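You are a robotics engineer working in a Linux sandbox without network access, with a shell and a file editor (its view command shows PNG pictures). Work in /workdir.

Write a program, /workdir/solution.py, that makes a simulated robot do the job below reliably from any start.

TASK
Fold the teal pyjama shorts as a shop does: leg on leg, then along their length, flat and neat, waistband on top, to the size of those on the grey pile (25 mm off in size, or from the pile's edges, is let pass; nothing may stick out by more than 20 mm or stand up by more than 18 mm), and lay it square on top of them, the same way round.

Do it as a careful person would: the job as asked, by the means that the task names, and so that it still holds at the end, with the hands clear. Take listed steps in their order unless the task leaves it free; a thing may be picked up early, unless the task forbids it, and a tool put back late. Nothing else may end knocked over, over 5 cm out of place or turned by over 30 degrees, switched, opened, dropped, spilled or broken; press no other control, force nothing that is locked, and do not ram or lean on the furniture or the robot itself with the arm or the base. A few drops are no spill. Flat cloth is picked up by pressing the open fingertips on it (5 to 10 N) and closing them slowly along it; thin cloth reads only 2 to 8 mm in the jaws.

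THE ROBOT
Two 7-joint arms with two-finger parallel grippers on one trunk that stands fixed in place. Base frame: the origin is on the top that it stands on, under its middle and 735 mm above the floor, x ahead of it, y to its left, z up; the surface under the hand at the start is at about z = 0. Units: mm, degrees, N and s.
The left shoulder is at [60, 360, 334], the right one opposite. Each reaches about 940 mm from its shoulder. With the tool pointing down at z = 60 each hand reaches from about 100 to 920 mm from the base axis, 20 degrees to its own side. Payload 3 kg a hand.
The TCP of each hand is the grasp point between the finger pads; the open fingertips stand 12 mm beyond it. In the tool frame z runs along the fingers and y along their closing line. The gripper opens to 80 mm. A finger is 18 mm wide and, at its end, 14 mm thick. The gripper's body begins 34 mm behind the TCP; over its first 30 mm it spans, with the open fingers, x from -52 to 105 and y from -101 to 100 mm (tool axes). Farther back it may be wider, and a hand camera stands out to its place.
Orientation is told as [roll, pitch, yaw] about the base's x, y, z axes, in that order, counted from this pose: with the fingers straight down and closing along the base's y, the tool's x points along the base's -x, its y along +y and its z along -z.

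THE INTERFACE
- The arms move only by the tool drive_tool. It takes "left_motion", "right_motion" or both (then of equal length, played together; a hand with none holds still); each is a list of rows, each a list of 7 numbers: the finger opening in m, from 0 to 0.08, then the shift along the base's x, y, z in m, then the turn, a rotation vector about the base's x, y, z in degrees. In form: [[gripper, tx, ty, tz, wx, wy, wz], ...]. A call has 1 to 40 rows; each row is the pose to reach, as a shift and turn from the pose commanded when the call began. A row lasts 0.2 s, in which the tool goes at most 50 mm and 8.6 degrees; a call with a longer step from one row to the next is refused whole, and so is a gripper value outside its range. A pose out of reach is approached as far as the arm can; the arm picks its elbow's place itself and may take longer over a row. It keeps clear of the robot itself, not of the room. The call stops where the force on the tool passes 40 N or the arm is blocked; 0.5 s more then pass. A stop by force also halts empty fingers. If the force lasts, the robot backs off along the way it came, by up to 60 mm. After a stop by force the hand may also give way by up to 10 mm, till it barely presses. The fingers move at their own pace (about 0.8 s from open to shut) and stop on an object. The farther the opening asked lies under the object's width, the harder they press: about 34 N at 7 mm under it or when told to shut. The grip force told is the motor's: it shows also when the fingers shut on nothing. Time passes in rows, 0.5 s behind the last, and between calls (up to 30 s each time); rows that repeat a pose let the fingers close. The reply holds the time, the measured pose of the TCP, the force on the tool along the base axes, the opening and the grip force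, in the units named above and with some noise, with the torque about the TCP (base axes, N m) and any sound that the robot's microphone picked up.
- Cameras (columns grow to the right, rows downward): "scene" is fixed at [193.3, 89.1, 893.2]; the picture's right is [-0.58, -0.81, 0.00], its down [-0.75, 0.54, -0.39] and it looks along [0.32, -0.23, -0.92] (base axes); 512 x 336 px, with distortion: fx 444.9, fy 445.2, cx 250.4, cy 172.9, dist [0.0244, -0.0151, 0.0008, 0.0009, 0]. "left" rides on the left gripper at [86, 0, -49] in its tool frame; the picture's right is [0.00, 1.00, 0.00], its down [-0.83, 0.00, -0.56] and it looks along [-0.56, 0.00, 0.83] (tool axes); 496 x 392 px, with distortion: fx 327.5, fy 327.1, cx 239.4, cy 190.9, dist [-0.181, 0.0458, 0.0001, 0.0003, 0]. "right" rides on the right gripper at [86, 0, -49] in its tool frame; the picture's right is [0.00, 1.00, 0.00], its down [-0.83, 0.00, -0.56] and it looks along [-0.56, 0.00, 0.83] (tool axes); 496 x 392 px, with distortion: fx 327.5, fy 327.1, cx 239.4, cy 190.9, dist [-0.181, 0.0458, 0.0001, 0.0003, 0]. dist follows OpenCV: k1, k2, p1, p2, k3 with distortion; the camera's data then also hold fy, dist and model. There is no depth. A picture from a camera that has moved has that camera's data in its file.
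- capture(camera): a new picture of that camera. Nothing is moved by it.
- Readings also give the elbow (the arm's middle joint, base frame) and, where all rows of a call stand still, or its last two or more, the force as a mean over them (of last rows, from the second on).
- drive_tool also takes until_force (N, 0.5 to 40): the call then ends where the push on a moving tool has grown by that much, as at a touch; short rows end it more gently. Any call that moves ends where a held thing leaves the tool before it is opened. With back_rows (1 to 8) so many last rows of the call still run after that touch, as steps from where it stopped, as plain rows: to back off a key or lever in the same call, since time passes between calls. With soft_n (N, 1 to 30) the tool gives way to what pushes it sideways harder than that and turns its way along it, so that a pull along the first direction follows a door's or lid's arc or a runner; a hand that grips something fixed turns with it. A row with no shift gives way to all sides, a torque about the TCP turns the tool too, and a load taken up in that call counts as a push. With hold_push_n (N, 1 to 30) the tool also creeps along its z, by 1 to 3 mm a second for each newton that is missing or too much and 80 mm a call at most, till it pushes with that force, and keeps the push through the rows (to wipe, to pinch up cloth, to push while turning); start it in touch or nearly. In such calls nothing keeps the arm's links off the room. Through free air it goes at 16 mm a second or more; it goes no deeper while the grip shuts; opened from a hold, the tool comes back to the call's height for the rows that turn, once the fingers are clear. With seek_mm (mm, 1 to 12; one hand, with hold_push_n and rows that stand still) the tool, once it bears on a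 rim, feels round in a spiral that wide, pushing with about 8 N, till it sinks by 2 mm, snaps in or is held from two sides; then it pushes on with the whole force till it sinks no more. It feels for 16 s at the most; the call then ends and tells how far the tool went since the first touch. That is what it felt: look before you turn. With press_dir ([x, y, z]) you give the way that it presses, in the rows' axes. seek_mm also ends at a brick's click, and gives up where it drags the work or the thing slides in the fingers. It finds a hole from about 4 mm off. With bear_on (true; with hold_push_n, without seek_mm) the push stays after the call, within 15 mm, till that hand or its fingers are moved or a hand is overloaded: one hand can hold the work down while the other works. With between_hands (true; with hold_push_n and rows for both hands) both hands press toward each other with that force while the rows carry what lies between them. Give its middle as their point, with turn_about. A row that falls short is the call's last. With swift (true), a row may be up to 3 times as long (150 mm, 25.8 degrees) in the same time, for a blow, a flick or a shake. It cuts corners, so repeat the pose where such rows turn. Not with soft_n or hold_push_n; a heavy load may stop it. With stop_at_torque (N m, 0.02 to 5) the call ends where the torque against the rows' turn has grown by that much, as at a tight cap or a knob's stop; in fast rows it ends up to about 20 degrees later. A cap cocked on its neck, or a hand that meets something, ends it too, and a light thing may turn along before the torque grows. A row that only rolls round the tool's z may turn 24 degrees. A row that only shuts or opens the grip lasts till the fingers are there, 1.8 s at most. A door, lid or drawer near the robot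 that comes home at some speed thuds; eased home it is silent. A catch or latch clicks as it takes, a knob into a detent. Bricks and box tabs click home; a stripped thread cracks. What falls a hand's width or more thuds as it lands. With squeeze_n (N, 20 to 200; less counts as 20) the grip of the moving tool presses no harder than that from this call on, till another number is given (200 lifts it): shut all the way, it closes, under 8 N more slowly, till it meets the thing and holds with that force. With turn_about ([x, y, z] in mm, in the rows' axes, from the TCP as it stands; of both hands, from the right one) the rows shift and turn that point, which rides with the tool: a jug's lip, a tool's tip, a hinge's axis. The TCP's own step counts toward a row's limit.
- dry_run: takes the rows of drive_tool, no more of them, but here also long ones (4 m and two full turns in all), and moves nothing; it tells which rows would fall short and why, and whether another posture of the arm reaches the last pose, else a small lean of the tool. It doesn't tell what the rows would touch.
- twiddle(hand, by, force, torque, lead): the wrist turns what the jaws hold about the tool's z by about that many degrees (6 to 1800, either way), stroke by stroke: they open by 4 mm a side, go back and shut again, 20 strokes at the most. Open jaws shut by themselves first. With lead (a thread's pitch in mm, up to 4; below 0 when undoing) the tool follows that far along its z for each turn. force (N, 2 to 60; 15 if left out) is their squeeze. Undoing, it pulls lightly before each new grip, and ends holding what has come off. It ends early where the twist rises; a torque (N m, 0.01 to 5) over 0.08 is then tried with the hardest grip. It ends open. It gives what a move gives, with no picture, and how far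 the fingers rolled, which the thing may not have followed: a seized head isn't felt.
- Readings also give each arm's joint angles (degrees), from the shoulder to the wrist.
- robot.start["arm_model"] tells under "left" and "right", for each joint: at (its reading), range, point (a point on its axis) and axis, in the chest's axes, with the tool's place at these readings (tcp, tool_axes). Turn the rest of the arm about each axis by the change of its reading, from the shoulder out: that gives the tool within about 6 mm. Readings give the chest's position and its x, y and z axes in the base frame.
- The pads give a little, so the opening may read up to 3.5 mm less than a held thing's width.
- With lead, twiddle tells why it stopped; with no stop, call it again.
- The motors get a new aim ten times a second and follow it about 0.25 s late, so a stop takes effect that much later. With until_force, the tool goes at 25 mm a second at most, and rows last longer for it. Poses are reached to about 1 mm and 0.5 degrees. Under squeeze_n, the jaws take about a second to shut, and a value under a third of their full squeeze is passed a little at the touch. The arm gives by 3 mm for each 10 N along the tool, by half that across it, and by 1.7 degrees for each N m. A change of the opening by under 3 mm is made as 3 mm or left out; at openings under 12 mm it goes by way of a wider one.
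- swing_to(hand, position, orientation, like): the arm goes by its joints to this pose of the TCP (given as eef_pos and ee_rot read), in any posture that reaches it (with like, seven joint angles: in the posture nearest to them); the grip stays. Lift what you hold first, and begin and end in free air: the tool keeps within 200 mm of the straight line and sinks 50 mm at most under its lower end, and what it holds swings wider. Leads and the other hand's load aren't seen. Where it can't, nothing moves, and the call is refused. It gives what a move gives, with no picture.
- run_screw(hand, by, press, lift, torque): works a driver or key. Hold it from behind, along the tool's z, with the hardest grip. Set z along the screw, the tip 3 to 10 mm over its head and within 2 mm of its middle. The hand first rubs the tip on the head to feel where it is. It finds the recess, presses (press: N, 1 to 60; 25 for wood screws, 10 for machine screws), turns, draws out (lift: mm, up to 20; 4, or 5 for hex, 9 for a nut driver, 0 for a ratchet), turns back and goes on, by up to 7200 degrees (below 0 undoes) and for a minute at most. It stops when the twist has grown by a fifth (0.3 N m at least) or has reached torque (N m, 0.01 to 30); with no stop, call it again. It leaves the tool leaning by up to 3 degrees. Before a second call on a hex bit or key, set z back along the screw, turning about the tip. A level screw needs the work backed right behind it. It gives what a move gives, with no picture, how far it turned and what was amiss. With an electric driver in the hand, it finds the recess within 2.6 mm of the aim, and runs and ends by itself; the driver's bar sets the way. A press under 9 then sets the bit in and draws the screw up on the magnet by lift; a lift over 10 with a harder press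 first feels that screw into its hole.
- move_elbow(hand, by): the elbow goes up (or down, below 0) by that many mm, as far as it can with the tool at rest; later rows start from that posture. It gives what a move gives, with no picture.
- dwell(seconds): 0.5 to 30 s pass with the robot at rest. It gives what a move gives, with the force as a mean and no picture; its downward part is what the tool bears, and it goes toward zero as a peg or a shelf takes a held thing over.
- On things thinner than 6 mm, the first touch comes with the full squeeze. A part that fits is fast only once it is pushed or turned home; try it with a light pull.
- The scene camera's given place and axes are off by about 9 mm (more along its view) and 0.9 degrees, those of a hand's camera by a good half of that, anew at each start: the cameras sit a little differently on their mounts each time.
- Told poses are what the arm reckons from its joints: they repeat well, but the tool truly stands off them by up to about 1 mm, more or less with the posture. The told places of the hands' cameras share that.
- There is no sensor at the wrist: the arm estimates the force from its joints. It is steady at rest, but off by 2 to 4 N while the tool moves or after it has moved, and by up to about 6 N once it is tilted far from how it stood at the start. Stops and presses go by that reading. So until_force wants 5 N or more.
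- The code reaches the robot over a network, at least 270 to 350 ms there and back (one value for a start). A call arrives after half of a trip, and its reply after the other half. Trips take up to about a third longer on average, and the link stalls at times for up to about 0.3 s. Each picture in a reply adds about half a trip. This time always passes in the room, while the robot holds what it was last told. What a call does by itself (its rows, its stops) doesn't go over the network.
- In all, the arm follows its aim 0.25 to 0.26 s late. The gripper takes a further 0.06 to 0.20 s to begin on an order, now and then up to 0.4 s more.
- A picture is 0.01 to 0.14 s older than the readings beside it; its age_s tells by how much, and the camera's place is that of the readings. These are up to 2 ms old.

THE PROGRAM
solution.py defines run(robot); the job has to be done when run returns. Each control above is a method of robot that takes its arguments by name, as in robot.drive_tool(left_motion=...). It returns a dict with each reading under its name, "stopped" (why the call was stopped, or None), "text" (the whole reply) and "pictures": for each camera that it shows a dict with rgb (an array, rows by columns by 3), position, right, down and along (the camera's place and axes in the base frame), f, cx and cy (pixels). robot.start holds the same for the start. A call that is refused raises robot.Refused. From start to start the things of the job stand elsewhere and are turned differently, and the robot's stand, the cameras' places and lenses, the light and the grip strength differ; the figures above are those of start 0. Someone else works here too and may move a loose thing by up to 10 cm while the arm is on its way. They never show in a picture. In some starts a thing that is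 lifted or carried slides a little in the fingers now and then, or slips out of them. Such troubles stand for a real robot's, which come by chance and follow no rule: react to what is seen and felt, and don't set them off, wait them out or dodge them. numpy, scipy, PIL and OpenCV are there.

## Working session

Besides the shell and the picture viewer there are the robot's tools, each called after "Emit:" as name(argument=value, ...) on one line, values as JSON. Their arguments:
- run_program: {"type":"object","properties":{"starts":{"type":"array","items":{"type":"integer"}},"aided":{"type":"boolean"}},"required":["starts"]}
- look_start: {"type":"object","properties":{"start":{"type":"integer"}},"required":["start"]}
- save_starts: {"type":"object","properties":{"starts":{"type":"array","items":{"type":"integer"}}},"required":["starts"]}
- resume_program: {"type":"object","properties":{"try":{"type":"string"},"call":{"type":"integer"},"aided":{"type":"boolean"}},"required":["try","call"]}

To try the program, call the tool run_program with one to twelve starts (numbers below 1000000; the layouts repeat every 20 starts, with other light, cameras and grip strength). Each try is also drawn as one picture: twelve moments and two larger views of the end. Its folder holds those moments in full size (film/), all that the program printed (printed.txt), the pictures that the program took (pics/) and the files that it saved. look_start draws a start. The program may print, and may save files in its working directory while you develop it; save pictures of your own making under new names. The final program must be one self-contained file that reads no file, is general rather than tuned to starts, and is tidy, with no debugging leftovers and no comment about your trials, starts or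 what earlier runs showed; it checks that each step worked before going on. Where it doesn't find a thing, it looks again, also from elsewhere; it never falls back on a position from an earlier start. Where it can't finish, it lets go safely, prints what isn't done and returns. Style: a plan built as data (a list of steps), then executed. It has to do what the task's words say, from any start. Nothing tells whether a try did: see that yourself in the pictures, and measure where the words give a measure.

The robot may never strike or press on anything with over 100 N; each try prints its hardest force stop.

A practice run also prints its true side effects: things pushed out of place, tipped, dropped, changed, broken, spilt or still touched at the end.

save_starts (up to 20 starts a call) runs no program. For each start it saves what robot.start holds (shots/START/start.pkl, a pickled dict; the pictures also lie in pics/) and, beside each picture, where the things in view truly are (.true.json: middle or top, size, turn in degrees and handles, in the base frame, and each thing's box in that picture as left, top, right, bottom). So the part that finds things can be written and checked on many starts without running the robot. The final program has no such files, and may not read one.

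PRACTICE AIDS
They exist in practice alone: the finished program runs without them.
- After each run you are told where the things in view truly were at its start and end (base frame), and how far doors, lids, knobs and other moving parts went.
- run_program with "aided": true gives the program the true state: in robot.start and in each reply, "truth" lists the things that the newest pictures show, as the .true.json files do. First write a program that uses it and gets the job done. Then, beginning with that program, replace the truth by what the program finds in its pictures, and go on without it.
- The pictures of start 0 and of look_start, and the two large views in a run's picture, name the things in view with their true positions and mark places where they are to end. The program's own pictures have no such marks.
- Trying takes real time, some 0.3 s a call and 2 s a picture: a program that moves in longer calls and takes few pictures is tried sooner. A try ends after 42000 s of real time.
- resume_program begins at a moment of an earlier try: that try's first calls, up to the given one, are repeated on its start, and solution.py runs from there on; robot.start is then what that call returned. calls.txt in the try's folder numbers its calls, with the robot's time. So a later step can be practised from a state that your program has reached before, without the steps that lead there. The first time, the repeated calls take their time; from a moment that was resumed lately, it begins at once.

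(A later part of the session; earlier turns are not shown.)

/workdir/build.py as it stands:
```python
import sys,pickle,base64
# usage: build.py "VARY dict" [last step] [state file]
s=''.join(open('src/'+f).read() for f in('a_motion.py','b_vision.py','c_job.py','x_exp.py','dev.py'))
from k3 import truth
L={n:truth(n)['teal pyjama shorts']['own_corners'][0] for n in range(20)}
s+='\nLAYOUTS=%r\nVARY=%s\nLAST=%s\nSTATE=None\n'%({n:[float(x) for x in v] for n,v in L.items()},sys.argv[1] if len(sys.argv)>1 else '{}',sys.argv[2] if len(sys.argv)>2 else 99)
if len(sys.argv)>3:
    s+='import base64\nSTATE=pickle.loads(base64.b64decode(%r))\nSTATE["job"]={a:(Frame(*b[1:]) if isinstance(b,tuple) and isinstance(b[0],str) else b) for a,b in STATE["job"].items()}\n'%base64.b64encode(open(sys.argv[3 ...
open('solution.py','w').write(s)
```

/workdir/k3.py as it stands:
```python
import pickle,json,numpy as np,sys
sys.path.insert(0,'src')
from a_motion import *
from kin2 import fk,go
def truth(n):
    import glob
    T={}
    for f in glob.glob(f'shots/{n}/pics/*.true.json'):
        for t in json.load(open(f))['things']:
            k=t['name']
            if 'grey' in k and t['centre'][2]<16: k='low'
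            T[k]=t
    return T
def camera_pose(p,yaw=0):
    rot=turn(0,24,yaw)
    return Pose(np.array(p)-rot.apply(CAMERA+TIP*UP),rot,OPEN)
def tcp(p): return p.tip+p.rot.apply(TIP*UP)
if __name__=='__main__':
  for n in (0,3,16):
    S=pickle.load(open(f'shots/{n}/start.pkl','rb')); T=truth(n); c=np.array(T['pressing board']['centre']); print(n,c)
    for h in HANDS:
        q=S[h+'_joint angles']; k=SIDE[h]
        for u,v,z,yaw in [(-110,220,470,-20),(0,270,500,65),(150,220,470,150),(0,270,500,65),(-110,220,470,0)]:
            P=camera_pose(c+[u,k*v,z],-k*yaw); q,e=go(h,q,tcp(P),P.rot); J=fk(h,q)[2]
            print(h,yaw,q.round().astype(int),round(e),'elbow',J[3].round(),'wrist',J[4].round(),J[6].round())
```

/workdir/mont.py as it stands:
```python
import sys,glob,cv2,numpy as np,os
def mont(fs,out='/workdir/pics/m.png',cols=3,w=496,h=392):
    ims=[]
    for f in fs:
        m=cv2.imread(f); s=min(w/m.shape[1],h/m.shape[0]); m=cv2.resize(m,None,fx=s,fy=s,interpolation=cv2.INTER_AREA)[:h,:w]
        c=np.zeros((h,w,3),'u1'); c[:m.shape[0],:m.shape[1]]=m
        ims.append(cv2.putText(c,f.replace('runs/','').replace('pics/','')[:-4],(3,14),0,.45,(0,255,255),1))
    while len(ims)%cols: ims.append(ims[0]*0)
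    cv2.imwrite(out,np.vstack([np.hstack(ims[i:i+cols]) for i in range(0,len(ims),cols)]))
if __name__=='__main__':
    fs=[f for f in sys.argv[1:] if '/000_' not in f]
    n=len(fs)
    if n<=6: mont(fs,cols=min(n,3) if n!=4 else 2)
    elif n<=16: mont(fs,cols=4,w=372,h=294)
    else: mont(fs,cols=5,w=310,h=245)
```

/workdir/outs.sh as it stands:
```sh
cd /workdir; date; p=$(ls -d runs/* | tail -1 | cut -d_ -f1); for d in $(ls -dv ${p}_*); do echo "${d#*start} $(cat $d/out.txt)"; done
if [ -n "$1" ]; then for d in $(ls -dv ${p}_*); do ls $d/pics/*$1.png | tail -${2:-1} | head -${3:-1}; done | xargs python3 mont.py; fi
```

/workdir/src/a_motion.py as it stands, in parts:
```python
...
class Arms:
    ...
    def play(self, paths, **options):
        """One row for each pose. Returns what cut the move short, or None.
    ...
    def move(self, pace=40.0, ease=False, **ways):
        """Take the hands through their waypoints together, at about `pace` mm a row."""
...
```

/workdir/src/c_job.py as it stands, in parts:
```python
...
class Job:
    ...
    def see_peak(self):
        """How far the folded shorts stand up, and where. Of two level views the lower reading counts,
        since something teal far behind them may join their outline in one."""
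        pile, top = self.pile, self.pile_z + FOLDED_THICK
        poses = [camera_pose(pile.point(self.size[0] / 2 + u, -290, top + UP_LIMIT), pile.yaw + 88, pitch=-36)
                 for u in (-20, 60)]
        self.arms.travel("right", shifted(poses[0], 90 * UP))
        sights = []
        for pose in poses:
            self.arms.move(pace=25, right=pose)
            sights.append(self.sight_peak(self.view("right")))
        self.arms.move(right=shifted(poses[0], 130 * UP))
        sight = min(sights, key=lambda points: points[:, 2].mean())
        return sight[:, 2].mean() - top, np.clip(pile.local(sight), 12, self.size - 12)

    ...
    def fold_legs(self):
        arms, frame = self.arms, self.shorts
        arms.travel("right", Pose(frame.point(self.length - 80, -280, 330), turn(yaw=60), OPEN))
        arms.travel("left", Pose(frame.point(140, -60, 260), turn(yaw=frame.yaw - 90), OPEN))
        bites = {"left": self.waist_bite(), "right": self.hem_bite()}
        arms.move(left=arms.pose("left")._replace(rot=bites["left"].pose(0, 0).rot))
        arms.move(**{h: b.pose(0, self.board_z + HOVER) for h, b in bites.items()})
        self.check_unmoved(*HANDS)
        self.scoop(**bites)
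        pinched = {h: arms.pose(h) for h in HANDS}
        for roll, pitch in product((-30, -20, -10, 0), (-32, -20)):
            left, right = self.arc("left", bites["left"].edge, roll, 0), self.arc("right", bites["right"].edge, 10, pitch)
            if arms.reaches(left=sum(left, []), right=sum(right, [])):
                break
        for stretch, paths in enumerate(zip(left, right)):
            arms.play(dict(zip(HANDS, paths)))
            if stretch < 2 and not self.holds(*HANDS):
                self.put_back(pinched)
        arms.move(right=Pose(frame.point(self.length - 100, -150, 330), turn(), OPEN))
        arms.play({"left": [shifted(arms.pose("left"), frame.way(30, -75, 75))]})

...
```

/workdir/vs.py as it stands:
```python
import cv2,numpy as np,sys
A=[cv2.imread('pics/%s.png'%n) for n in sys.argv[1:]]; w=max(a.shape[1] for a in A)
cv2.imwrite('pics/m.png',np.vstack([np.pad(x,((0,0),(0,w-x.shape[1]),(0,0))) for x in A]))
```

View /workdir/pics/m.png

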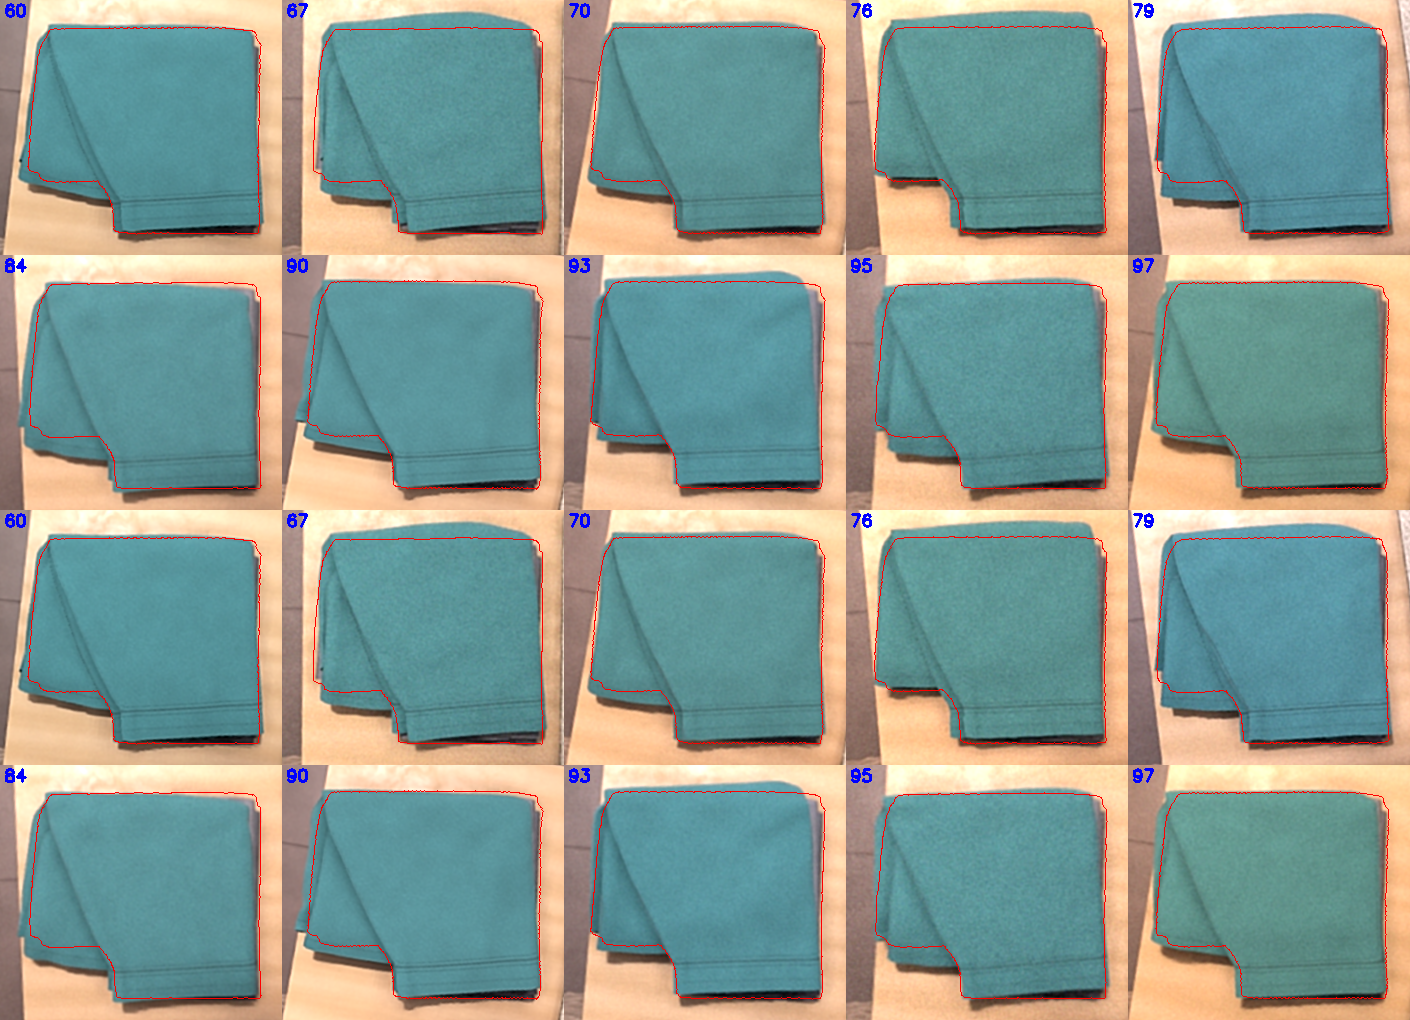

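```bash
cd /workdir && sed -i 's/arms.reaches(left=sum(left, \[\]), right=sum(right, \[\]))/arms.reaches(left=sum(left, [])[::2], right=sum(right, [])[::2])/; s/for u in (-20, 60)\]/for u in (0, 70)]/' src/c_job.py && grep -n "def dry_run\|def drive_tool" -A2 mock.py | head; sed -i 's/^\(    def dry_run(s,\*\*k):\)/\1\n        assert all(len(v)<=40 for v in k.values())/' mock.py; python3 build.py "{k:dict(CORNER_SHIFT={'left':(-10,-15),'right':(-6,-17)}) for k in (0,8,9,10,12,14)}"; for n in 0 16 1 14; do python3 mock.py "[$n]" | grep -E "check_flat|rror"; done; grep -h "check_flat drive" runs/042_start93/log.txt | cut -c1-40,75-200
```

```text
14:    def drive_tool(s,dry=False,**k):
15-        bad=0
16-        if 'until_force' in k: k={a:(b[:3] if len(b)<13 else b[:6] if len(b)<22 else b[:13]) if 'motion' in a else b for a,b in k.items()}
--
29:    def dry_run(s,**k): return s.drive_tool(dry=True,**k)
30-    def move_elbow(s,hand,by):
31-        T,Rm,_,_=fk(hand,s.q[hand])
174 check_flat drive_tool t 305.8  | l 3w 36.1 e 338 | r 505 -79 261.6 r 0 0 40 f -0 -1 -1 w 79.6 e -316
176 check_flat drive_tool t 308.6  | l 3w 36.1 e 338 | r 472 108 166.8 r -0 -36 93 f 2 -1 0 w 79.6 e -318
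177 check_flat drive_tool t 310.3  | l 3w 36.1 e 338 | r 471 106 76.0 r 0 -36 92 f -0 -0 1 w 79.6 e -300
179 check_flat drive_tool t 312.6  | l 3w 36.1 e 338 | r 552 114 76.9 r 0 -36 93 f -1 -1 2 w 79.6 e -295
181 check_flat drive_tool t 314.8  | l 3w 36.1 e 338 | r 472 108 205.6 r 0 -36 93 f 2 -1 -1 w 79.6 e -323  File "/workdir/mock.py", line 30
    assert all(len(v)<=40 for v in k.values()) return s.drive_tool(dry=True,**k)
                                               ^^^^^^
SyntaxError: invalid syntax
  File "/workdir/mock.py", line 30
    assert all(len(v)<=40 for v in k.values()) return s.drive_tool(dry=True,**k)
                                               ^^^^^^
SyntaxError: invalid syntax
  File "/workdir/mock.py", line 30
    assert all(len(v)<=40 for v in k.values()) return s.drive_tool(dry=True,**k)
                                               ^^^^^^
SyntaxError: invalid syntax
  File "/workdir/mock.py", line 30
    assert all(len(v)<=40 for v in k.values()) return s.drive_tool(dry=True,**k)
                                               ^^^^^^
SyntaxError: invalid syntax
```

```bash
cd /workdir && sed -i 's/k.values()) return s.drive/k.values()); return s.drive/' mock.py; sed -i 's/for u in (0, 70)\]/for u in (-40, 40)]/' src/c_job.py;  python3 build.py "{k:dict(CORNER_SHIFT={'left':(-10,-15),'right':(-6,-17)}) for k in (0,8,9,10,12,14)}"; for n in 0 16 1 14; do python3 mock.py "[$n]" | grep -E "check_flat|rror"; done
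```

```text
check_flat      | l err 0 ey 468 lim j4 13 j6 26 | r err 0 ey 291 lim j6 43 j6 10
check_flat      | l err 0 ey 445 lim j4 1 j6 27 | r err 0 ey 281 lim j6 0 j6 -33
check_flat      | l err 0 ey 297 lim j4 8 j6 27 | r err 0 ey 486 lim j4 33 j6 3
check_flat      | l err 0 ey 447 lim j4 19 j6 26 | r err 0 ey 303 lim j2 38 j6 6
```

```bash
cd /workdir && python3 - <<'E'
s=open('src/c_job.py').read()
a="            self.arms.move(pace=25, right=pose)\n"
assert a in s
s=s.replace(a,'            self.arms.play({"right": [pose]})\n')
open('src/c_job.py','w').write(s)
E
python3 build.py "{k:dict(CORNER_SHIFT={'left':(-10,-15),'right':(-6,-17)}) for k in (0,8,9,10,12,14)}"; python3 mock.py "[0]" | tail -1
```

```text
check_square    | l err 0 ey 461 lim j4 20 j6 52
```

Emit:
run_program(starts=[80,88,89,90,92,94,81,83,86,91,96,98], aided=true)

```text
start 80: the program ran to its end; ended at 326 s after 190 calls; force stops 0; side effects: none; picture: runs/046_start80/film.png
truly, at the start (base frame, mm): teal pyjama shorts middle [464.0, -69.0, 10.0], its own corners (two of the hem, then the upper outer ends) [[696.0, -391.0, 13.0], [708.0, 244.0, 13.0], [227.0, 135.0, 14.0], [219.0, -258.0, 18.0]], the middle of its top edge [222.0, -64.0, 9.0], 100% lying open; folded grey shorts middle [507.0, 490.0, 24.0], turned 97.0 degrees; folded grey shorts middle [514.0, 488.0, 8.0], turned 95.0 degrees; pressing board middle [462.0, -69.0, 4.0], turned 89.0 degrees
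truly, at the end (base frame, mm): teal pyjama shorts middle [524.0, 483.0, 40.0], its own corners (two of the hem, then the upper outer ends) [[439.0, 659.0, 26.0], [422.0, 622.0, 45.0], [363.0, 499.0, 34.0], [370.0, 531.0, 43.0]], the middle of its top edge [396.0, 337.0, 48.0], 33% lying open; pressing board middle [462.0, -68.0, 4.0], turned 89.0 degrees; folded grey shorts middle [507.0, 490.0, 24.0], turned 97.0 degrees; folded grey shorts middle [514.0, 488.0, 8.0], turned 95.0 degrees
The highest place stands up by 5 mm.
Off the pile's near, right, far and left edge: -4, 8, 4, 24 mm. Off its length and width: 8, 16 mm. Sticking out: 24 mm.

start 88: the program ran to its end; ended at 328 s after 191 calls; force stops 1, the hardest at 40 N; side effects: none; picture: runs/046_start88/film.png
truly, at the start (base frame, mm): teal pyjama shorts middle [431.0, -106.0, 10.0], its own corners (two of the hem, then the upper outer ends) [[663.0, -428.0, 13.0], [676.0, 206.0, 13.0], [194.0, 97.0, 14.0], [187.0, -296.0, 18.0]], the middle of its top edge [190.0, -102.0, 9.0], 100% lying open; pressing board middle [430.0, -106.0, 4.0], turned 89.0 degrees; folded grey shorts middle [518.0, 451.0, 24.0], turned 89.0 degrees; folded grey shorts middle [526.0, 450.0, 8.0], turned 86.0 degrees
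truly, at the end (base frame, mm): teal pyjama shorts middle [533.0, 442.0, 40.0], its own corners (two of the hem, then the upper outer ends) [[472.0, 620.0, 31.0], [450.0, 589.0, 40.0], [381.0, 486.0, 33.0], [385.0, 509.0, 43.0]], the middle of its top edge [385.0, 313.0, 46.0], 33% lying open; pressing board middle [430.0, -106.0, 4.0], turned 89.0 degrees; folded grey shorts middle [518.0, 451.0, 24.0], turned 89.0 degrees; folded grey shorts middle [526.0, 450.0, 8.0], turned 86.0 degrees
The highest place stands up by 1 mm.
Off the pile's near, right, far and left edge: 1, 10, 3, 21 mm. Off its length and width: 2, 11 mm. Sticking out: 21 mm.

start 89: the program ran to its end; ended at 312 s after 190 calls; force stops 0; side effects: none; picture: runs/046_start89/film.png
truly, at the start (base frame, mm): teal pyjama shorts middle [437.0, -50.0, 10.0], its own corners (two of the hem, then the upper outer ends) [[679.0, -364.0, 13.0], [671.0, 270.0, 13.0], [193.0, 146.0, 14.0], [199.0, -248.0, 18.0]], the middle of its top edge [195.0, -53.0, 9.0], 100% lying open; folded grey shorts middle [502.0, 503.0, 24.0], turned 98.0 degrees; folded grey shorts middle [508.0, 500.0, 8.0], turned 96.0 degrees; pressing board middle [435.0, -50.0, 4.0], turned 91.0 degrees
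truly, at the end (base frame, mm): teal pyjama shorts middle [521.0, 490.0, 40.0], its own corners (two of the hem, then the upper outer ends) [[437.0, 654.0, 35.0], [417.0, 629.0, 37.0], [359.0, 517.0, 34.0], [364.0, 530.0, 46.0]], the middle of its top edge [393.0, 337.0, 46.0], 33% lying open; pressing board middle [435.0, -50.0, 4.0], turned 91.0 degrees; folded grey shorts middle [502.0, 503.0, 24.0], turned 98.0 degrees; folded grey shorts middle [508.0, 500.0, 8.0], turned 96.0 degrees
The highest place stands up by 5 mm.
Off the pile's near, right, far and left edge: 0, 8, 8, 5 mm. Off its length and width: 8, -3 mm. Sticking out: 11 mm.

start 90: the program ran to its end; ended at 310 s after 190 calls; force stops 0; side effects: none; picture: runs/046_start90/film.png
truly, at the start (base frame, mm): teal pyjama shorts middle [469.0, -49.0, 10.0], its own corners (two of the hem, then the upper outer ends) [[707.0, -367.0, 13.0], [708.0, 268.0, 13.0], [228.0, 150.0, 14.0], [228.0, -243.0, 18.0]], the middle of its top edge [227.0, -48.0, 9.0], 100% lying open; folded grey shorts middle [504.0, 504.0, 24.0], turned 101.0 degrees; pressing board middle [467.0, -49.0, 4.0], turned 90.0 degrees; folded grey shorts middle [510.0, 500.0, 8.0], turned 98.0 degrees
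truly, at the end (base frame, mm): teal pyjama shorts middle [526.0, 489.0, 40.0], its own corners (two of the hem, then the upper outer ends) [[435.0, 617.0, 34.0], [410.0, 623.0, 39.0], [365.0, 512.0, 34.0], [367.0, 521.0, 47.0]], the middle of its top edge [404.0, 327.0, 46.0], 32% lying open; pressing board middle [467.0, -49.0, 4.0], turned 90.0 degrees; folded grey shorts middle [504.0, 504.0, 24.0], turned 101.0 degrees; folded grey shorts middle [510.0, 500.0, 8.0], turned 98.0 degrees
The highest place stands up by 8 mm.
Off the pile's near, right, far and left edge: 1, 4, 12, -12 mm. Off its length and width: 10, -16 mm. Sticking out: 12 mm.

start 92: the program ran to its end; ended at 309 s after 191 calls; force stops 1, the hardest at 40 N; side effects: none; picture: runs/046_start92/film.png
truly, at the start (base frame, mm): teal pyjama shorts middle [452.0, -59.0, 10.0], its own corners (two of the hem, then the upper outer ends) [[688.0, -378.0, 13.0], [692.0, 256.0, 13.0], [212.0, 141.0, 14.0], [210.0, -252.0, 18.0]], the middle of its top edge [210.0, -58.0, 9.0], 100% lying open; pressing board middle [450.0, -59.0, 4.0], turned 90.0 degrees; folded grey shorts middle [509.0, 495.0, 24.0], turned 97.0 degrees; folded grey shorts middle [515.0, 493.0, 8.0], turned 95.0 degrees
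truly, at the end (base frame, mm): teal pyjama shorts middle [530.0, 486.0, 40.0], its own corners (two of the hem, then the upper outer ends) [[455.0, 655.0, 30.0], [431.0, 625.0, 44.0], [369.0, 508.0, 34.0], [366.0, 517.0, 44.0]], the middle of its top edge [401.0, 326.0, 45.0], 33% lying open; pressing board middle [450.0, -59.0, 4.0], turned 90.0 degrees; folded grey shorts middle [509.0, 495.0, 24.0], turned 97.0 degrees; folded grey shorts middle [515.0, 493.0, 8.0], turned 95.0 degrees
The highest place stands up by 3 mm.
Off the pile's near, right, far and left edge: -4, 3, 12, 23 mm. Off its length and width: 15, 21 mm. Sticking out: 25 mm.

start 94: the program ran to its end; ended at 357 s after 195 calls; force stops 1, the hardest at 40 N; side effects: none; picture: runs/046_start94/film.png
truly, at the start (base frame, mm): teal pyjama shorts middle [443.0, -54.0, 10.0], its own corners (two of the hem, then the upper outer ends) [[661.0, -386.0, 13.0], [700.0, 248.0, 13.0], [214.0, 159.0, 14.0], [190.0, -234.0, 18.0]], the middle of its top edge [201.0, -39.0, 9.0], 100% lying open; pressing board middle [441.0, -54.0, 4.0], turned 86.0 degrees; folded grey shorts middle [532.0, 526.0, 24.0], turned 92.0 degrees; folded grey shorts middle [540.0, 527.0, 8.0], turned 90.0 degrees
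truly, at the end (base frame, mm): teal pyjama shorts middle [546.0, 515.0, 41.0], its own corners (two of the hem, then the upper outer ends) [[482.0, 684.0, 33.0], [459.0, 669.0, 33.0], [392.0, 562.0, 34.0], [398.0, 565.0, 48.0]], the middle of its top edge [409.0, 370.0, 42.0], 32% lying open; pressing board middle [441.0, -54.0, 4.0], turned 86.0 degrees; folded grey shorts middle [533.0, 526.0, 24.0], turned 92.0 degrees; folded grey shorts middle [540.0, 527.0, 8.0], turned 90.0 degrees
The highest place stands up by 9 mm.
Off the pile's near, right, far and left edge: -1, 8, 3, 10 mm. Off its length and width: 3, 1 mm. Sticking out: 15 mm.

start 81: the program ran to its end; ended at 335 s after 196 calls; force stops 0; side effects: none; picture: runs/046_start81/film.png
truly, at the start (base frame, mm): teal pyjama shorts middle [448.0, -98.0, 10.0], its own corners (two of the hem, then the upper outer ends) [[686.0, -416.0, 13.0], [686.0, 219.0, 13.0], [207.0, 101.0, 14.0], [207.0, -293.0, 18.0]], the middle of its top edge [206.0, -98.0, 9.0], 100% lying open; pressing board middle [446.0, -98.0, 4.0], turned 90.0 degrees
truly, at the end (base frame, mm): teal pyjama shorts middle [494.0, 426.0, 40.0], its own corners (two of the hem, then the upper outer ends) [[468.0, 593.0, 33.0], [442.0, 607.0, 37.0], [341.0, 491.0, 33.0], [342.0, 482.0, 47.0]], the middle of its top edge [331.0, 293.0, 37.0], 33% lying open; pressing board middle [446.0, -98.0, 4.0], turned 90.0 degrees; folded grey shorts middle [482.0, 442.0, 24.0], turned 85.0 degrees; folded grey shorts middle [489.0, 436.0, 8.0], turned 82.0 degrees
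The highest place stands up by 5 mm.
Off the pile's near, right, far and left edge: -7, -4, 10, 5 mm. Off its length and width: 17, 10 mm. Sticking out: 13 mm.

start 83: the program ran to its end; ended at 309 s after 190 calls; force stops 0; side effects: none; picture: runs/046_start83/film.png
truly, at the start (base frame, mm): teal pyjama shorts middle [416.0, -34.0, 10.0], its own corners (two of the hem, then the upper outer ends) [[656.0, -350.0, 13.0], [652.0, 284.0, 13.0], [173.0, 163.0, 14.0], [176.0, -231.0, 18.0]], the middle of its top edge [174.0, -36.0, 9.0], 100% lying open; pressing board middle [414.0, -34.0, 4.0], turned 90.0 degrees; folded grey shorts middle [467.0, 507.0, 24.0], turned 98.0 degrees; folded grey shorts middle [473.0, 504.0, 8.0], turned 96.0 degrees
truly, at the end (base frame, mm): teal pyjama shorts middle [482.0, 497.0, 41.0], its own corners (two of the hem, then the upper outer ends) [[399.0, 653.0, 33.0], [383.0, 653.0, 41.0], [329.0, 531.0, 35.0], [331.0, 534.0, 51.0]], the middle of its top edge [357.0, 340.0, 43.0], 32% lying open; pressing board middle [414.0, -34.0, 4.0], turned 90.0 degrees; folded grey shorts middle [467.0, 507.0, 24.0], turned 98.0 degrees; folded grey shorts middle [473.0, 504.0, 8.0], turned 96.0 degrees
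The highest place stands up by -3 mm.
Off the pile's near, right, far and left edge: 2, 11, 3, 5 mm. Off its length and width: 1, -5 mm. Sticking out: 15 mm.

start 86: the program ran to its end; ended at 319 s after 188 calls; force stops 0; side effects: none; picture: runs/046_start86/film.png
truly, at the start (base frame, mm): teal pyjama shorts middle [462.0, -20.0, 10.0], its own corners (two of the hem, then the upper outer ends) [[700.0, -337.0, 13.0], [700.0, 297.0, 13.0], [220.0, 178.0, 14.0], [221.0, -215.0, 18.0]], the middle of its top edge [220.0, -20.0, 9.0], 100% lying open; pressing board middle [460.0, -20.0, 4.0], turned 90.0 degrees; folded grey shorts middle [496.0, 523.0, 24.0], turned 89.0 degrees; folded grey shorts middle [504.0, 523.0, 8.0], turned 87.0 degrees
truly, at the end (base frame, mm): teal pyjama shorts middle [509.0, 510.0, 40.0], its own corners (two of the hem, then the upper outer ends) [[449.0, 696.0, 34.0], [429.0, 657.0, 34.0], [358.0, 553.0, 34.0], [355.0, 567.0, 46.0]], the middle of its top edge [361.0, 372.0, 45.0], 33% lying open; pressing board middle [460.0, -20.0, 4.0], turned 90.0 degrees; folded grey shorts middle [496.0, 523.0, 24.0], turned 89.0 degrees; folded grey shorts middle [504.0, 523.0, 8.0], turned 87.0 degrees
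The highest place stands up by -4 mm.
Off the pile's near, right, far and left edge: -5, 1, 3, 16 mm. Off its length and width: 8, 15 mm. Sticking out: 17 mm.

start 91: the program ran to its end; ended at 402 s after 236 calls; force stops 1, the hardest at 40 N; side effects: none; picture: runs/046_start91/film.png
truly, at the start (base frame, mm): teal pyjama shorts middle [463.0, -47.0, 10.0], its own corners (two of the hem, then the upper outer ends) [[711.0, -357.0, 13.0], [691.0, 277.0, 13.0], [215.0, 144.0, 14.0], [228.0, -250.0, 18.0]], the middle of its top edge [221.0, -55.0, 9.0], 100% lying open; pressing board middle [461.0, -47.0, 4.0], turned 92.0 degrees; folded grey shorts middle [517.0, 510.0, 24.0], turned 87.0 degrees; folded grey shorts middle [525.0, 507.0, 8.0], turned 84.0 degrees
truly, at the end (base frame, mm): teal pyjama shorts middle [536.0, 496.0, 43.0], its own corners (two of the hem, then the upper outer ends) [[491.0, 650.0, 33.0], [457.0, 654.0, 43.0], [378.0, 553.0, 35.0], [397.0, 560.0, 45.0]], the middle of its top edge [384.0, 366.0, 45.0], 31% lying open; folded grey shorts middle [517.0, 510.0, 24.0], turned 87.0 degrees; folded grey shorts middle [525.0, 507.0, 8.0], turned 84.0 degrees; pressing board middle [461.0, -47.0, 4.0], turned 92.0 degrees
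The highest place stands up by 20 mm.

start 96: the program ran to its end; ended at 132 s after 80 calls; force stops 1, the hardest at 49 N; side effects: none; picture: runs/046_start96/film.png
truly, at the start (base frame, mm): teal pyjama shorts middle [453.0, -169.0, 10.0], its own corners (two of the hem, then the upper outer ends) [[705.0, -476.0, 13.0], [677.0, 158.0, 13.0], [203.0, 18.0, 14.0], [221.0, -375.0, 18.0]], the middle of its top edge [212.0, -180.0, 9.0], 100% lying open; pressing board middle [451.0, -169.0, 4.0], turned 93.0 degrees; folded grey shorts middle [456.0, 402.0, 24.0], turned 86.0 degrees; folded grey shorts middle [464.0, 397.0, 8.0], turned 83.0 degrees
truly, at the end (base frame, mm): teal pyjama shorts middle [440.0, -19.0, 14.0], its own corners (two of the hem, then the upper outer ends) [[663.0, 132.0, 39.0], [647.0, 165.0, 9.0], [213.0, 24.0, 11.0], [202.0, 1.0, 43.0]], the middle of its top edge [215.0, -174.0, 13.0], 48% lying open; pressing board middle [451.0, -169.0, 4.0], turned 93.0 degrees; folded grey shorts middle [456.0, 402.0, 24.0], turned 86.0 degrees; folded grey shorts middle [464.0, 397.0, 8.0], turned 83.0 degrees

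start 98: the program ran to its end; ended at 327 s after 187 calls; force stops 0; side effects: none; picture: runs/046_start98/film.png
truly, at the start (base frame, mm): teal pyjama shorts middle [448.0, -61.0, 10.0], its own corners (two of the hem, then the upper outer ends) [[668.0, -391.0, 13.0], [704.0, 243.0, 13.0], [218.0, 151.0, 14.0], [197.0, -242.0, 18.0]], the middle of its top edge [207.0, -47.0, 9.0], 100% lying open; pressing board middle [446.0, -61.0, 4.0], turned 87.0 degrees; folded grey shorts middle [448.0, 497.0, 24.0], turned 95.0 degrees
truly, at the end (base frame, mm): teal pyjama shorts middle [467.0, 487.0, 40.0], its own corners (two of the hem, then the upper outer ends) [[392.0, 657.0, 37.0], [370.0, 620.0, 39.0], [309.0, 522.0, 34.0], [311.0, 541.0, 47.0]], the middle of its top edge [325.0, 346.0, 51.0], 33% lying open; pressing board middle [446.0, -61.0, 4.0], turned 87.0 degrees; folded grey shorts middle [448.0, 497.0, 24.0], turned 95.0 degrees; folded grey shorts middle [455.0, 496.0, 8.0], turned 92.0 degrees
The highest place stands up by 2 mm.
Off the pile's near, right, far and left edge: -0, 12, 10, 11 mm. Off its length and width: 10, -0 mm. Sticking out: 17 mm.
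```

```bash
cd /workdir && bash outs.sh | sed "s/{'CORNER_SHIFT.*}}/B/"; Z=0.62 python3 top.py smooth 0 && cp pics/m.png pics/m1.png && Z=0.62 python3 top.py check_half 0 && python3 vs.py m1 m
```

```text
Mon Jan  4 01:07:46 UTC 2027
80 B nip 2.1 sl 29+1/30 sc 8.4 6.3 o 457,321 -11,189 half 82 450,354 445,325 0,201 -14,198 a0.51
  sc 6.7 nip 4.6 up take 100 4.6 3.6 D40 peak 53 u170/54 c 88,335 67,300 -5,184 5,215 n 10,20 EXC check_square 189 Failed("the shorts don't match the pile's edges") [961, 858, 852]
81  nip 2.6 sl 33+8/37 sc 7.7 8.8 o 445,325 -13,172 half 89 441,331 442,326 8,203 -13,174 a0.49
  sc 3.7 nip 8.8 up take 107 6.6 3.5 D32 peak 53 u263/56 c 108,307 81,318 -7,192 -5,183 n 4,-6
83  nip 3.2 sl 30+11/37 sc 8.3 3.9 o 456,321 -10,181 half 84 455,336 441,327 8,205 -10,188 a0.48
  sc 10.1 nip 5.3 up take 102 5.3 10.1 D32 peak 45 u223/58 c 88,315 72,317 3,203 5,205 n 6,10
86  nip 2.5 sl 33+10/38 sc 8.3 2.2 o 460,309 -6,170 half 82 447,355 440,325 10,204 -12,194 a0.50
  sc 6.1 nip 5.0 up take 100 5.0 3.6 D32 peak 44 u264/53 c 87,331 68,292 -0,186 -4,200 n 8,5
88 B nip 2.8 sl 32+9/37 sc 8.7 2.2 o 459,278 -8,182 half 84 449,354 441,326 8,203 -11,198 a0.50
  sc 6.7 nip 6.2 up take 102 5.6 3.9 D32 peak 49 u259/54 c 87,327 66,295 1,190 4,213 n 10,17 EXC check_square 190 Failed("the shorts don't match the pile's edges") [961, 858, 852]
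89 B nip 2.8 sl 30+11/37 sc 9.0 2.8 o 458,320 -13,187 half 82 450,344 442,325 10,204 -13,191 a0.49
  sc 3.9 nip 6.2 up take 100 6.2 3.9 D48 peak 53 u264/55 c 93,318 69,296 -3,193 3,205 n 6,10
90 B nip 2.8 sl 31+10/37 sc 8.8 1.9 o 465,299 -9,181 half 81 459,335 443,326 10,204 -10,192 a0.49
  sc 6.6 nip 5.4 up take 99 5.3 4.6 D56 peak 55 u251/57 c 90,284 66,294 2,193 6,201 n 8,4
91  nip 2.4 sl 29+2/30 sc 8.2 2.0 o 459,273 -9,179 half 83 442,331 446,323 -1,201 -7,191 a0.48
  sc 6.1 nip 7.8 up take 102 5.1 3.7 D32 peak 69 u187/71 peak 66 u169/68 peak 67 u217/69 EXC check_flat 235 Failed('part of the shorts still stands up') [961, 858, 844]
92 B nip 2.9 sl 32+10/38 sc 7.9 4.1 o 445,269 -6,181 half 83 441,354 442,326 8,205 -8,195 a0.51
  sc 6.1 nip 7.6 up take 101 7.6 4.0 D40 peak 51 u229/57 c 102,325 75,298 0,189 -2,198 n 11,4 EXC check_square 190 Failed("the shorts don't match the pile's edges") [961, 858, 852]
94 B nip 4.4 sl 34+7/38 sc 8.0 7.2 o 457,306 -9,183 half 84 452,341 442,328 8,204 -11,192 a0.49
  hv9 sc 8.4 nip 6.0 up take 103 5.2 4.8 D64 peak 57 u189/57 c 93,319 70,305 -1,200 5,203 n 10,7
96  nip 10.6 sl 29+10/33 sc 2.6 2.7 o 463,292 -4,181  STOP 79 smooth_seam 7 (right hand): the force on the tool EXC smooth_seam 79 Failed('stopped in row 7 (right hand): the force on the tool passed its limit at 49 N (the readings are from after the stop); the commanded pose is now the measured one') [961, 858, 913, 743, 155]
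98  nip 6.7 sl 32+10/37 sc 8.1 2.0 o 460,312 -8,174 half 82 446,352 440,325 9,203 -13,195 a0.50
  sc 6.1 nip 6.1 up take 100 4.9 3.5 D32 peak 49 u12/53 c 93,323 69,288 1,194 4,213 n 4,18
```

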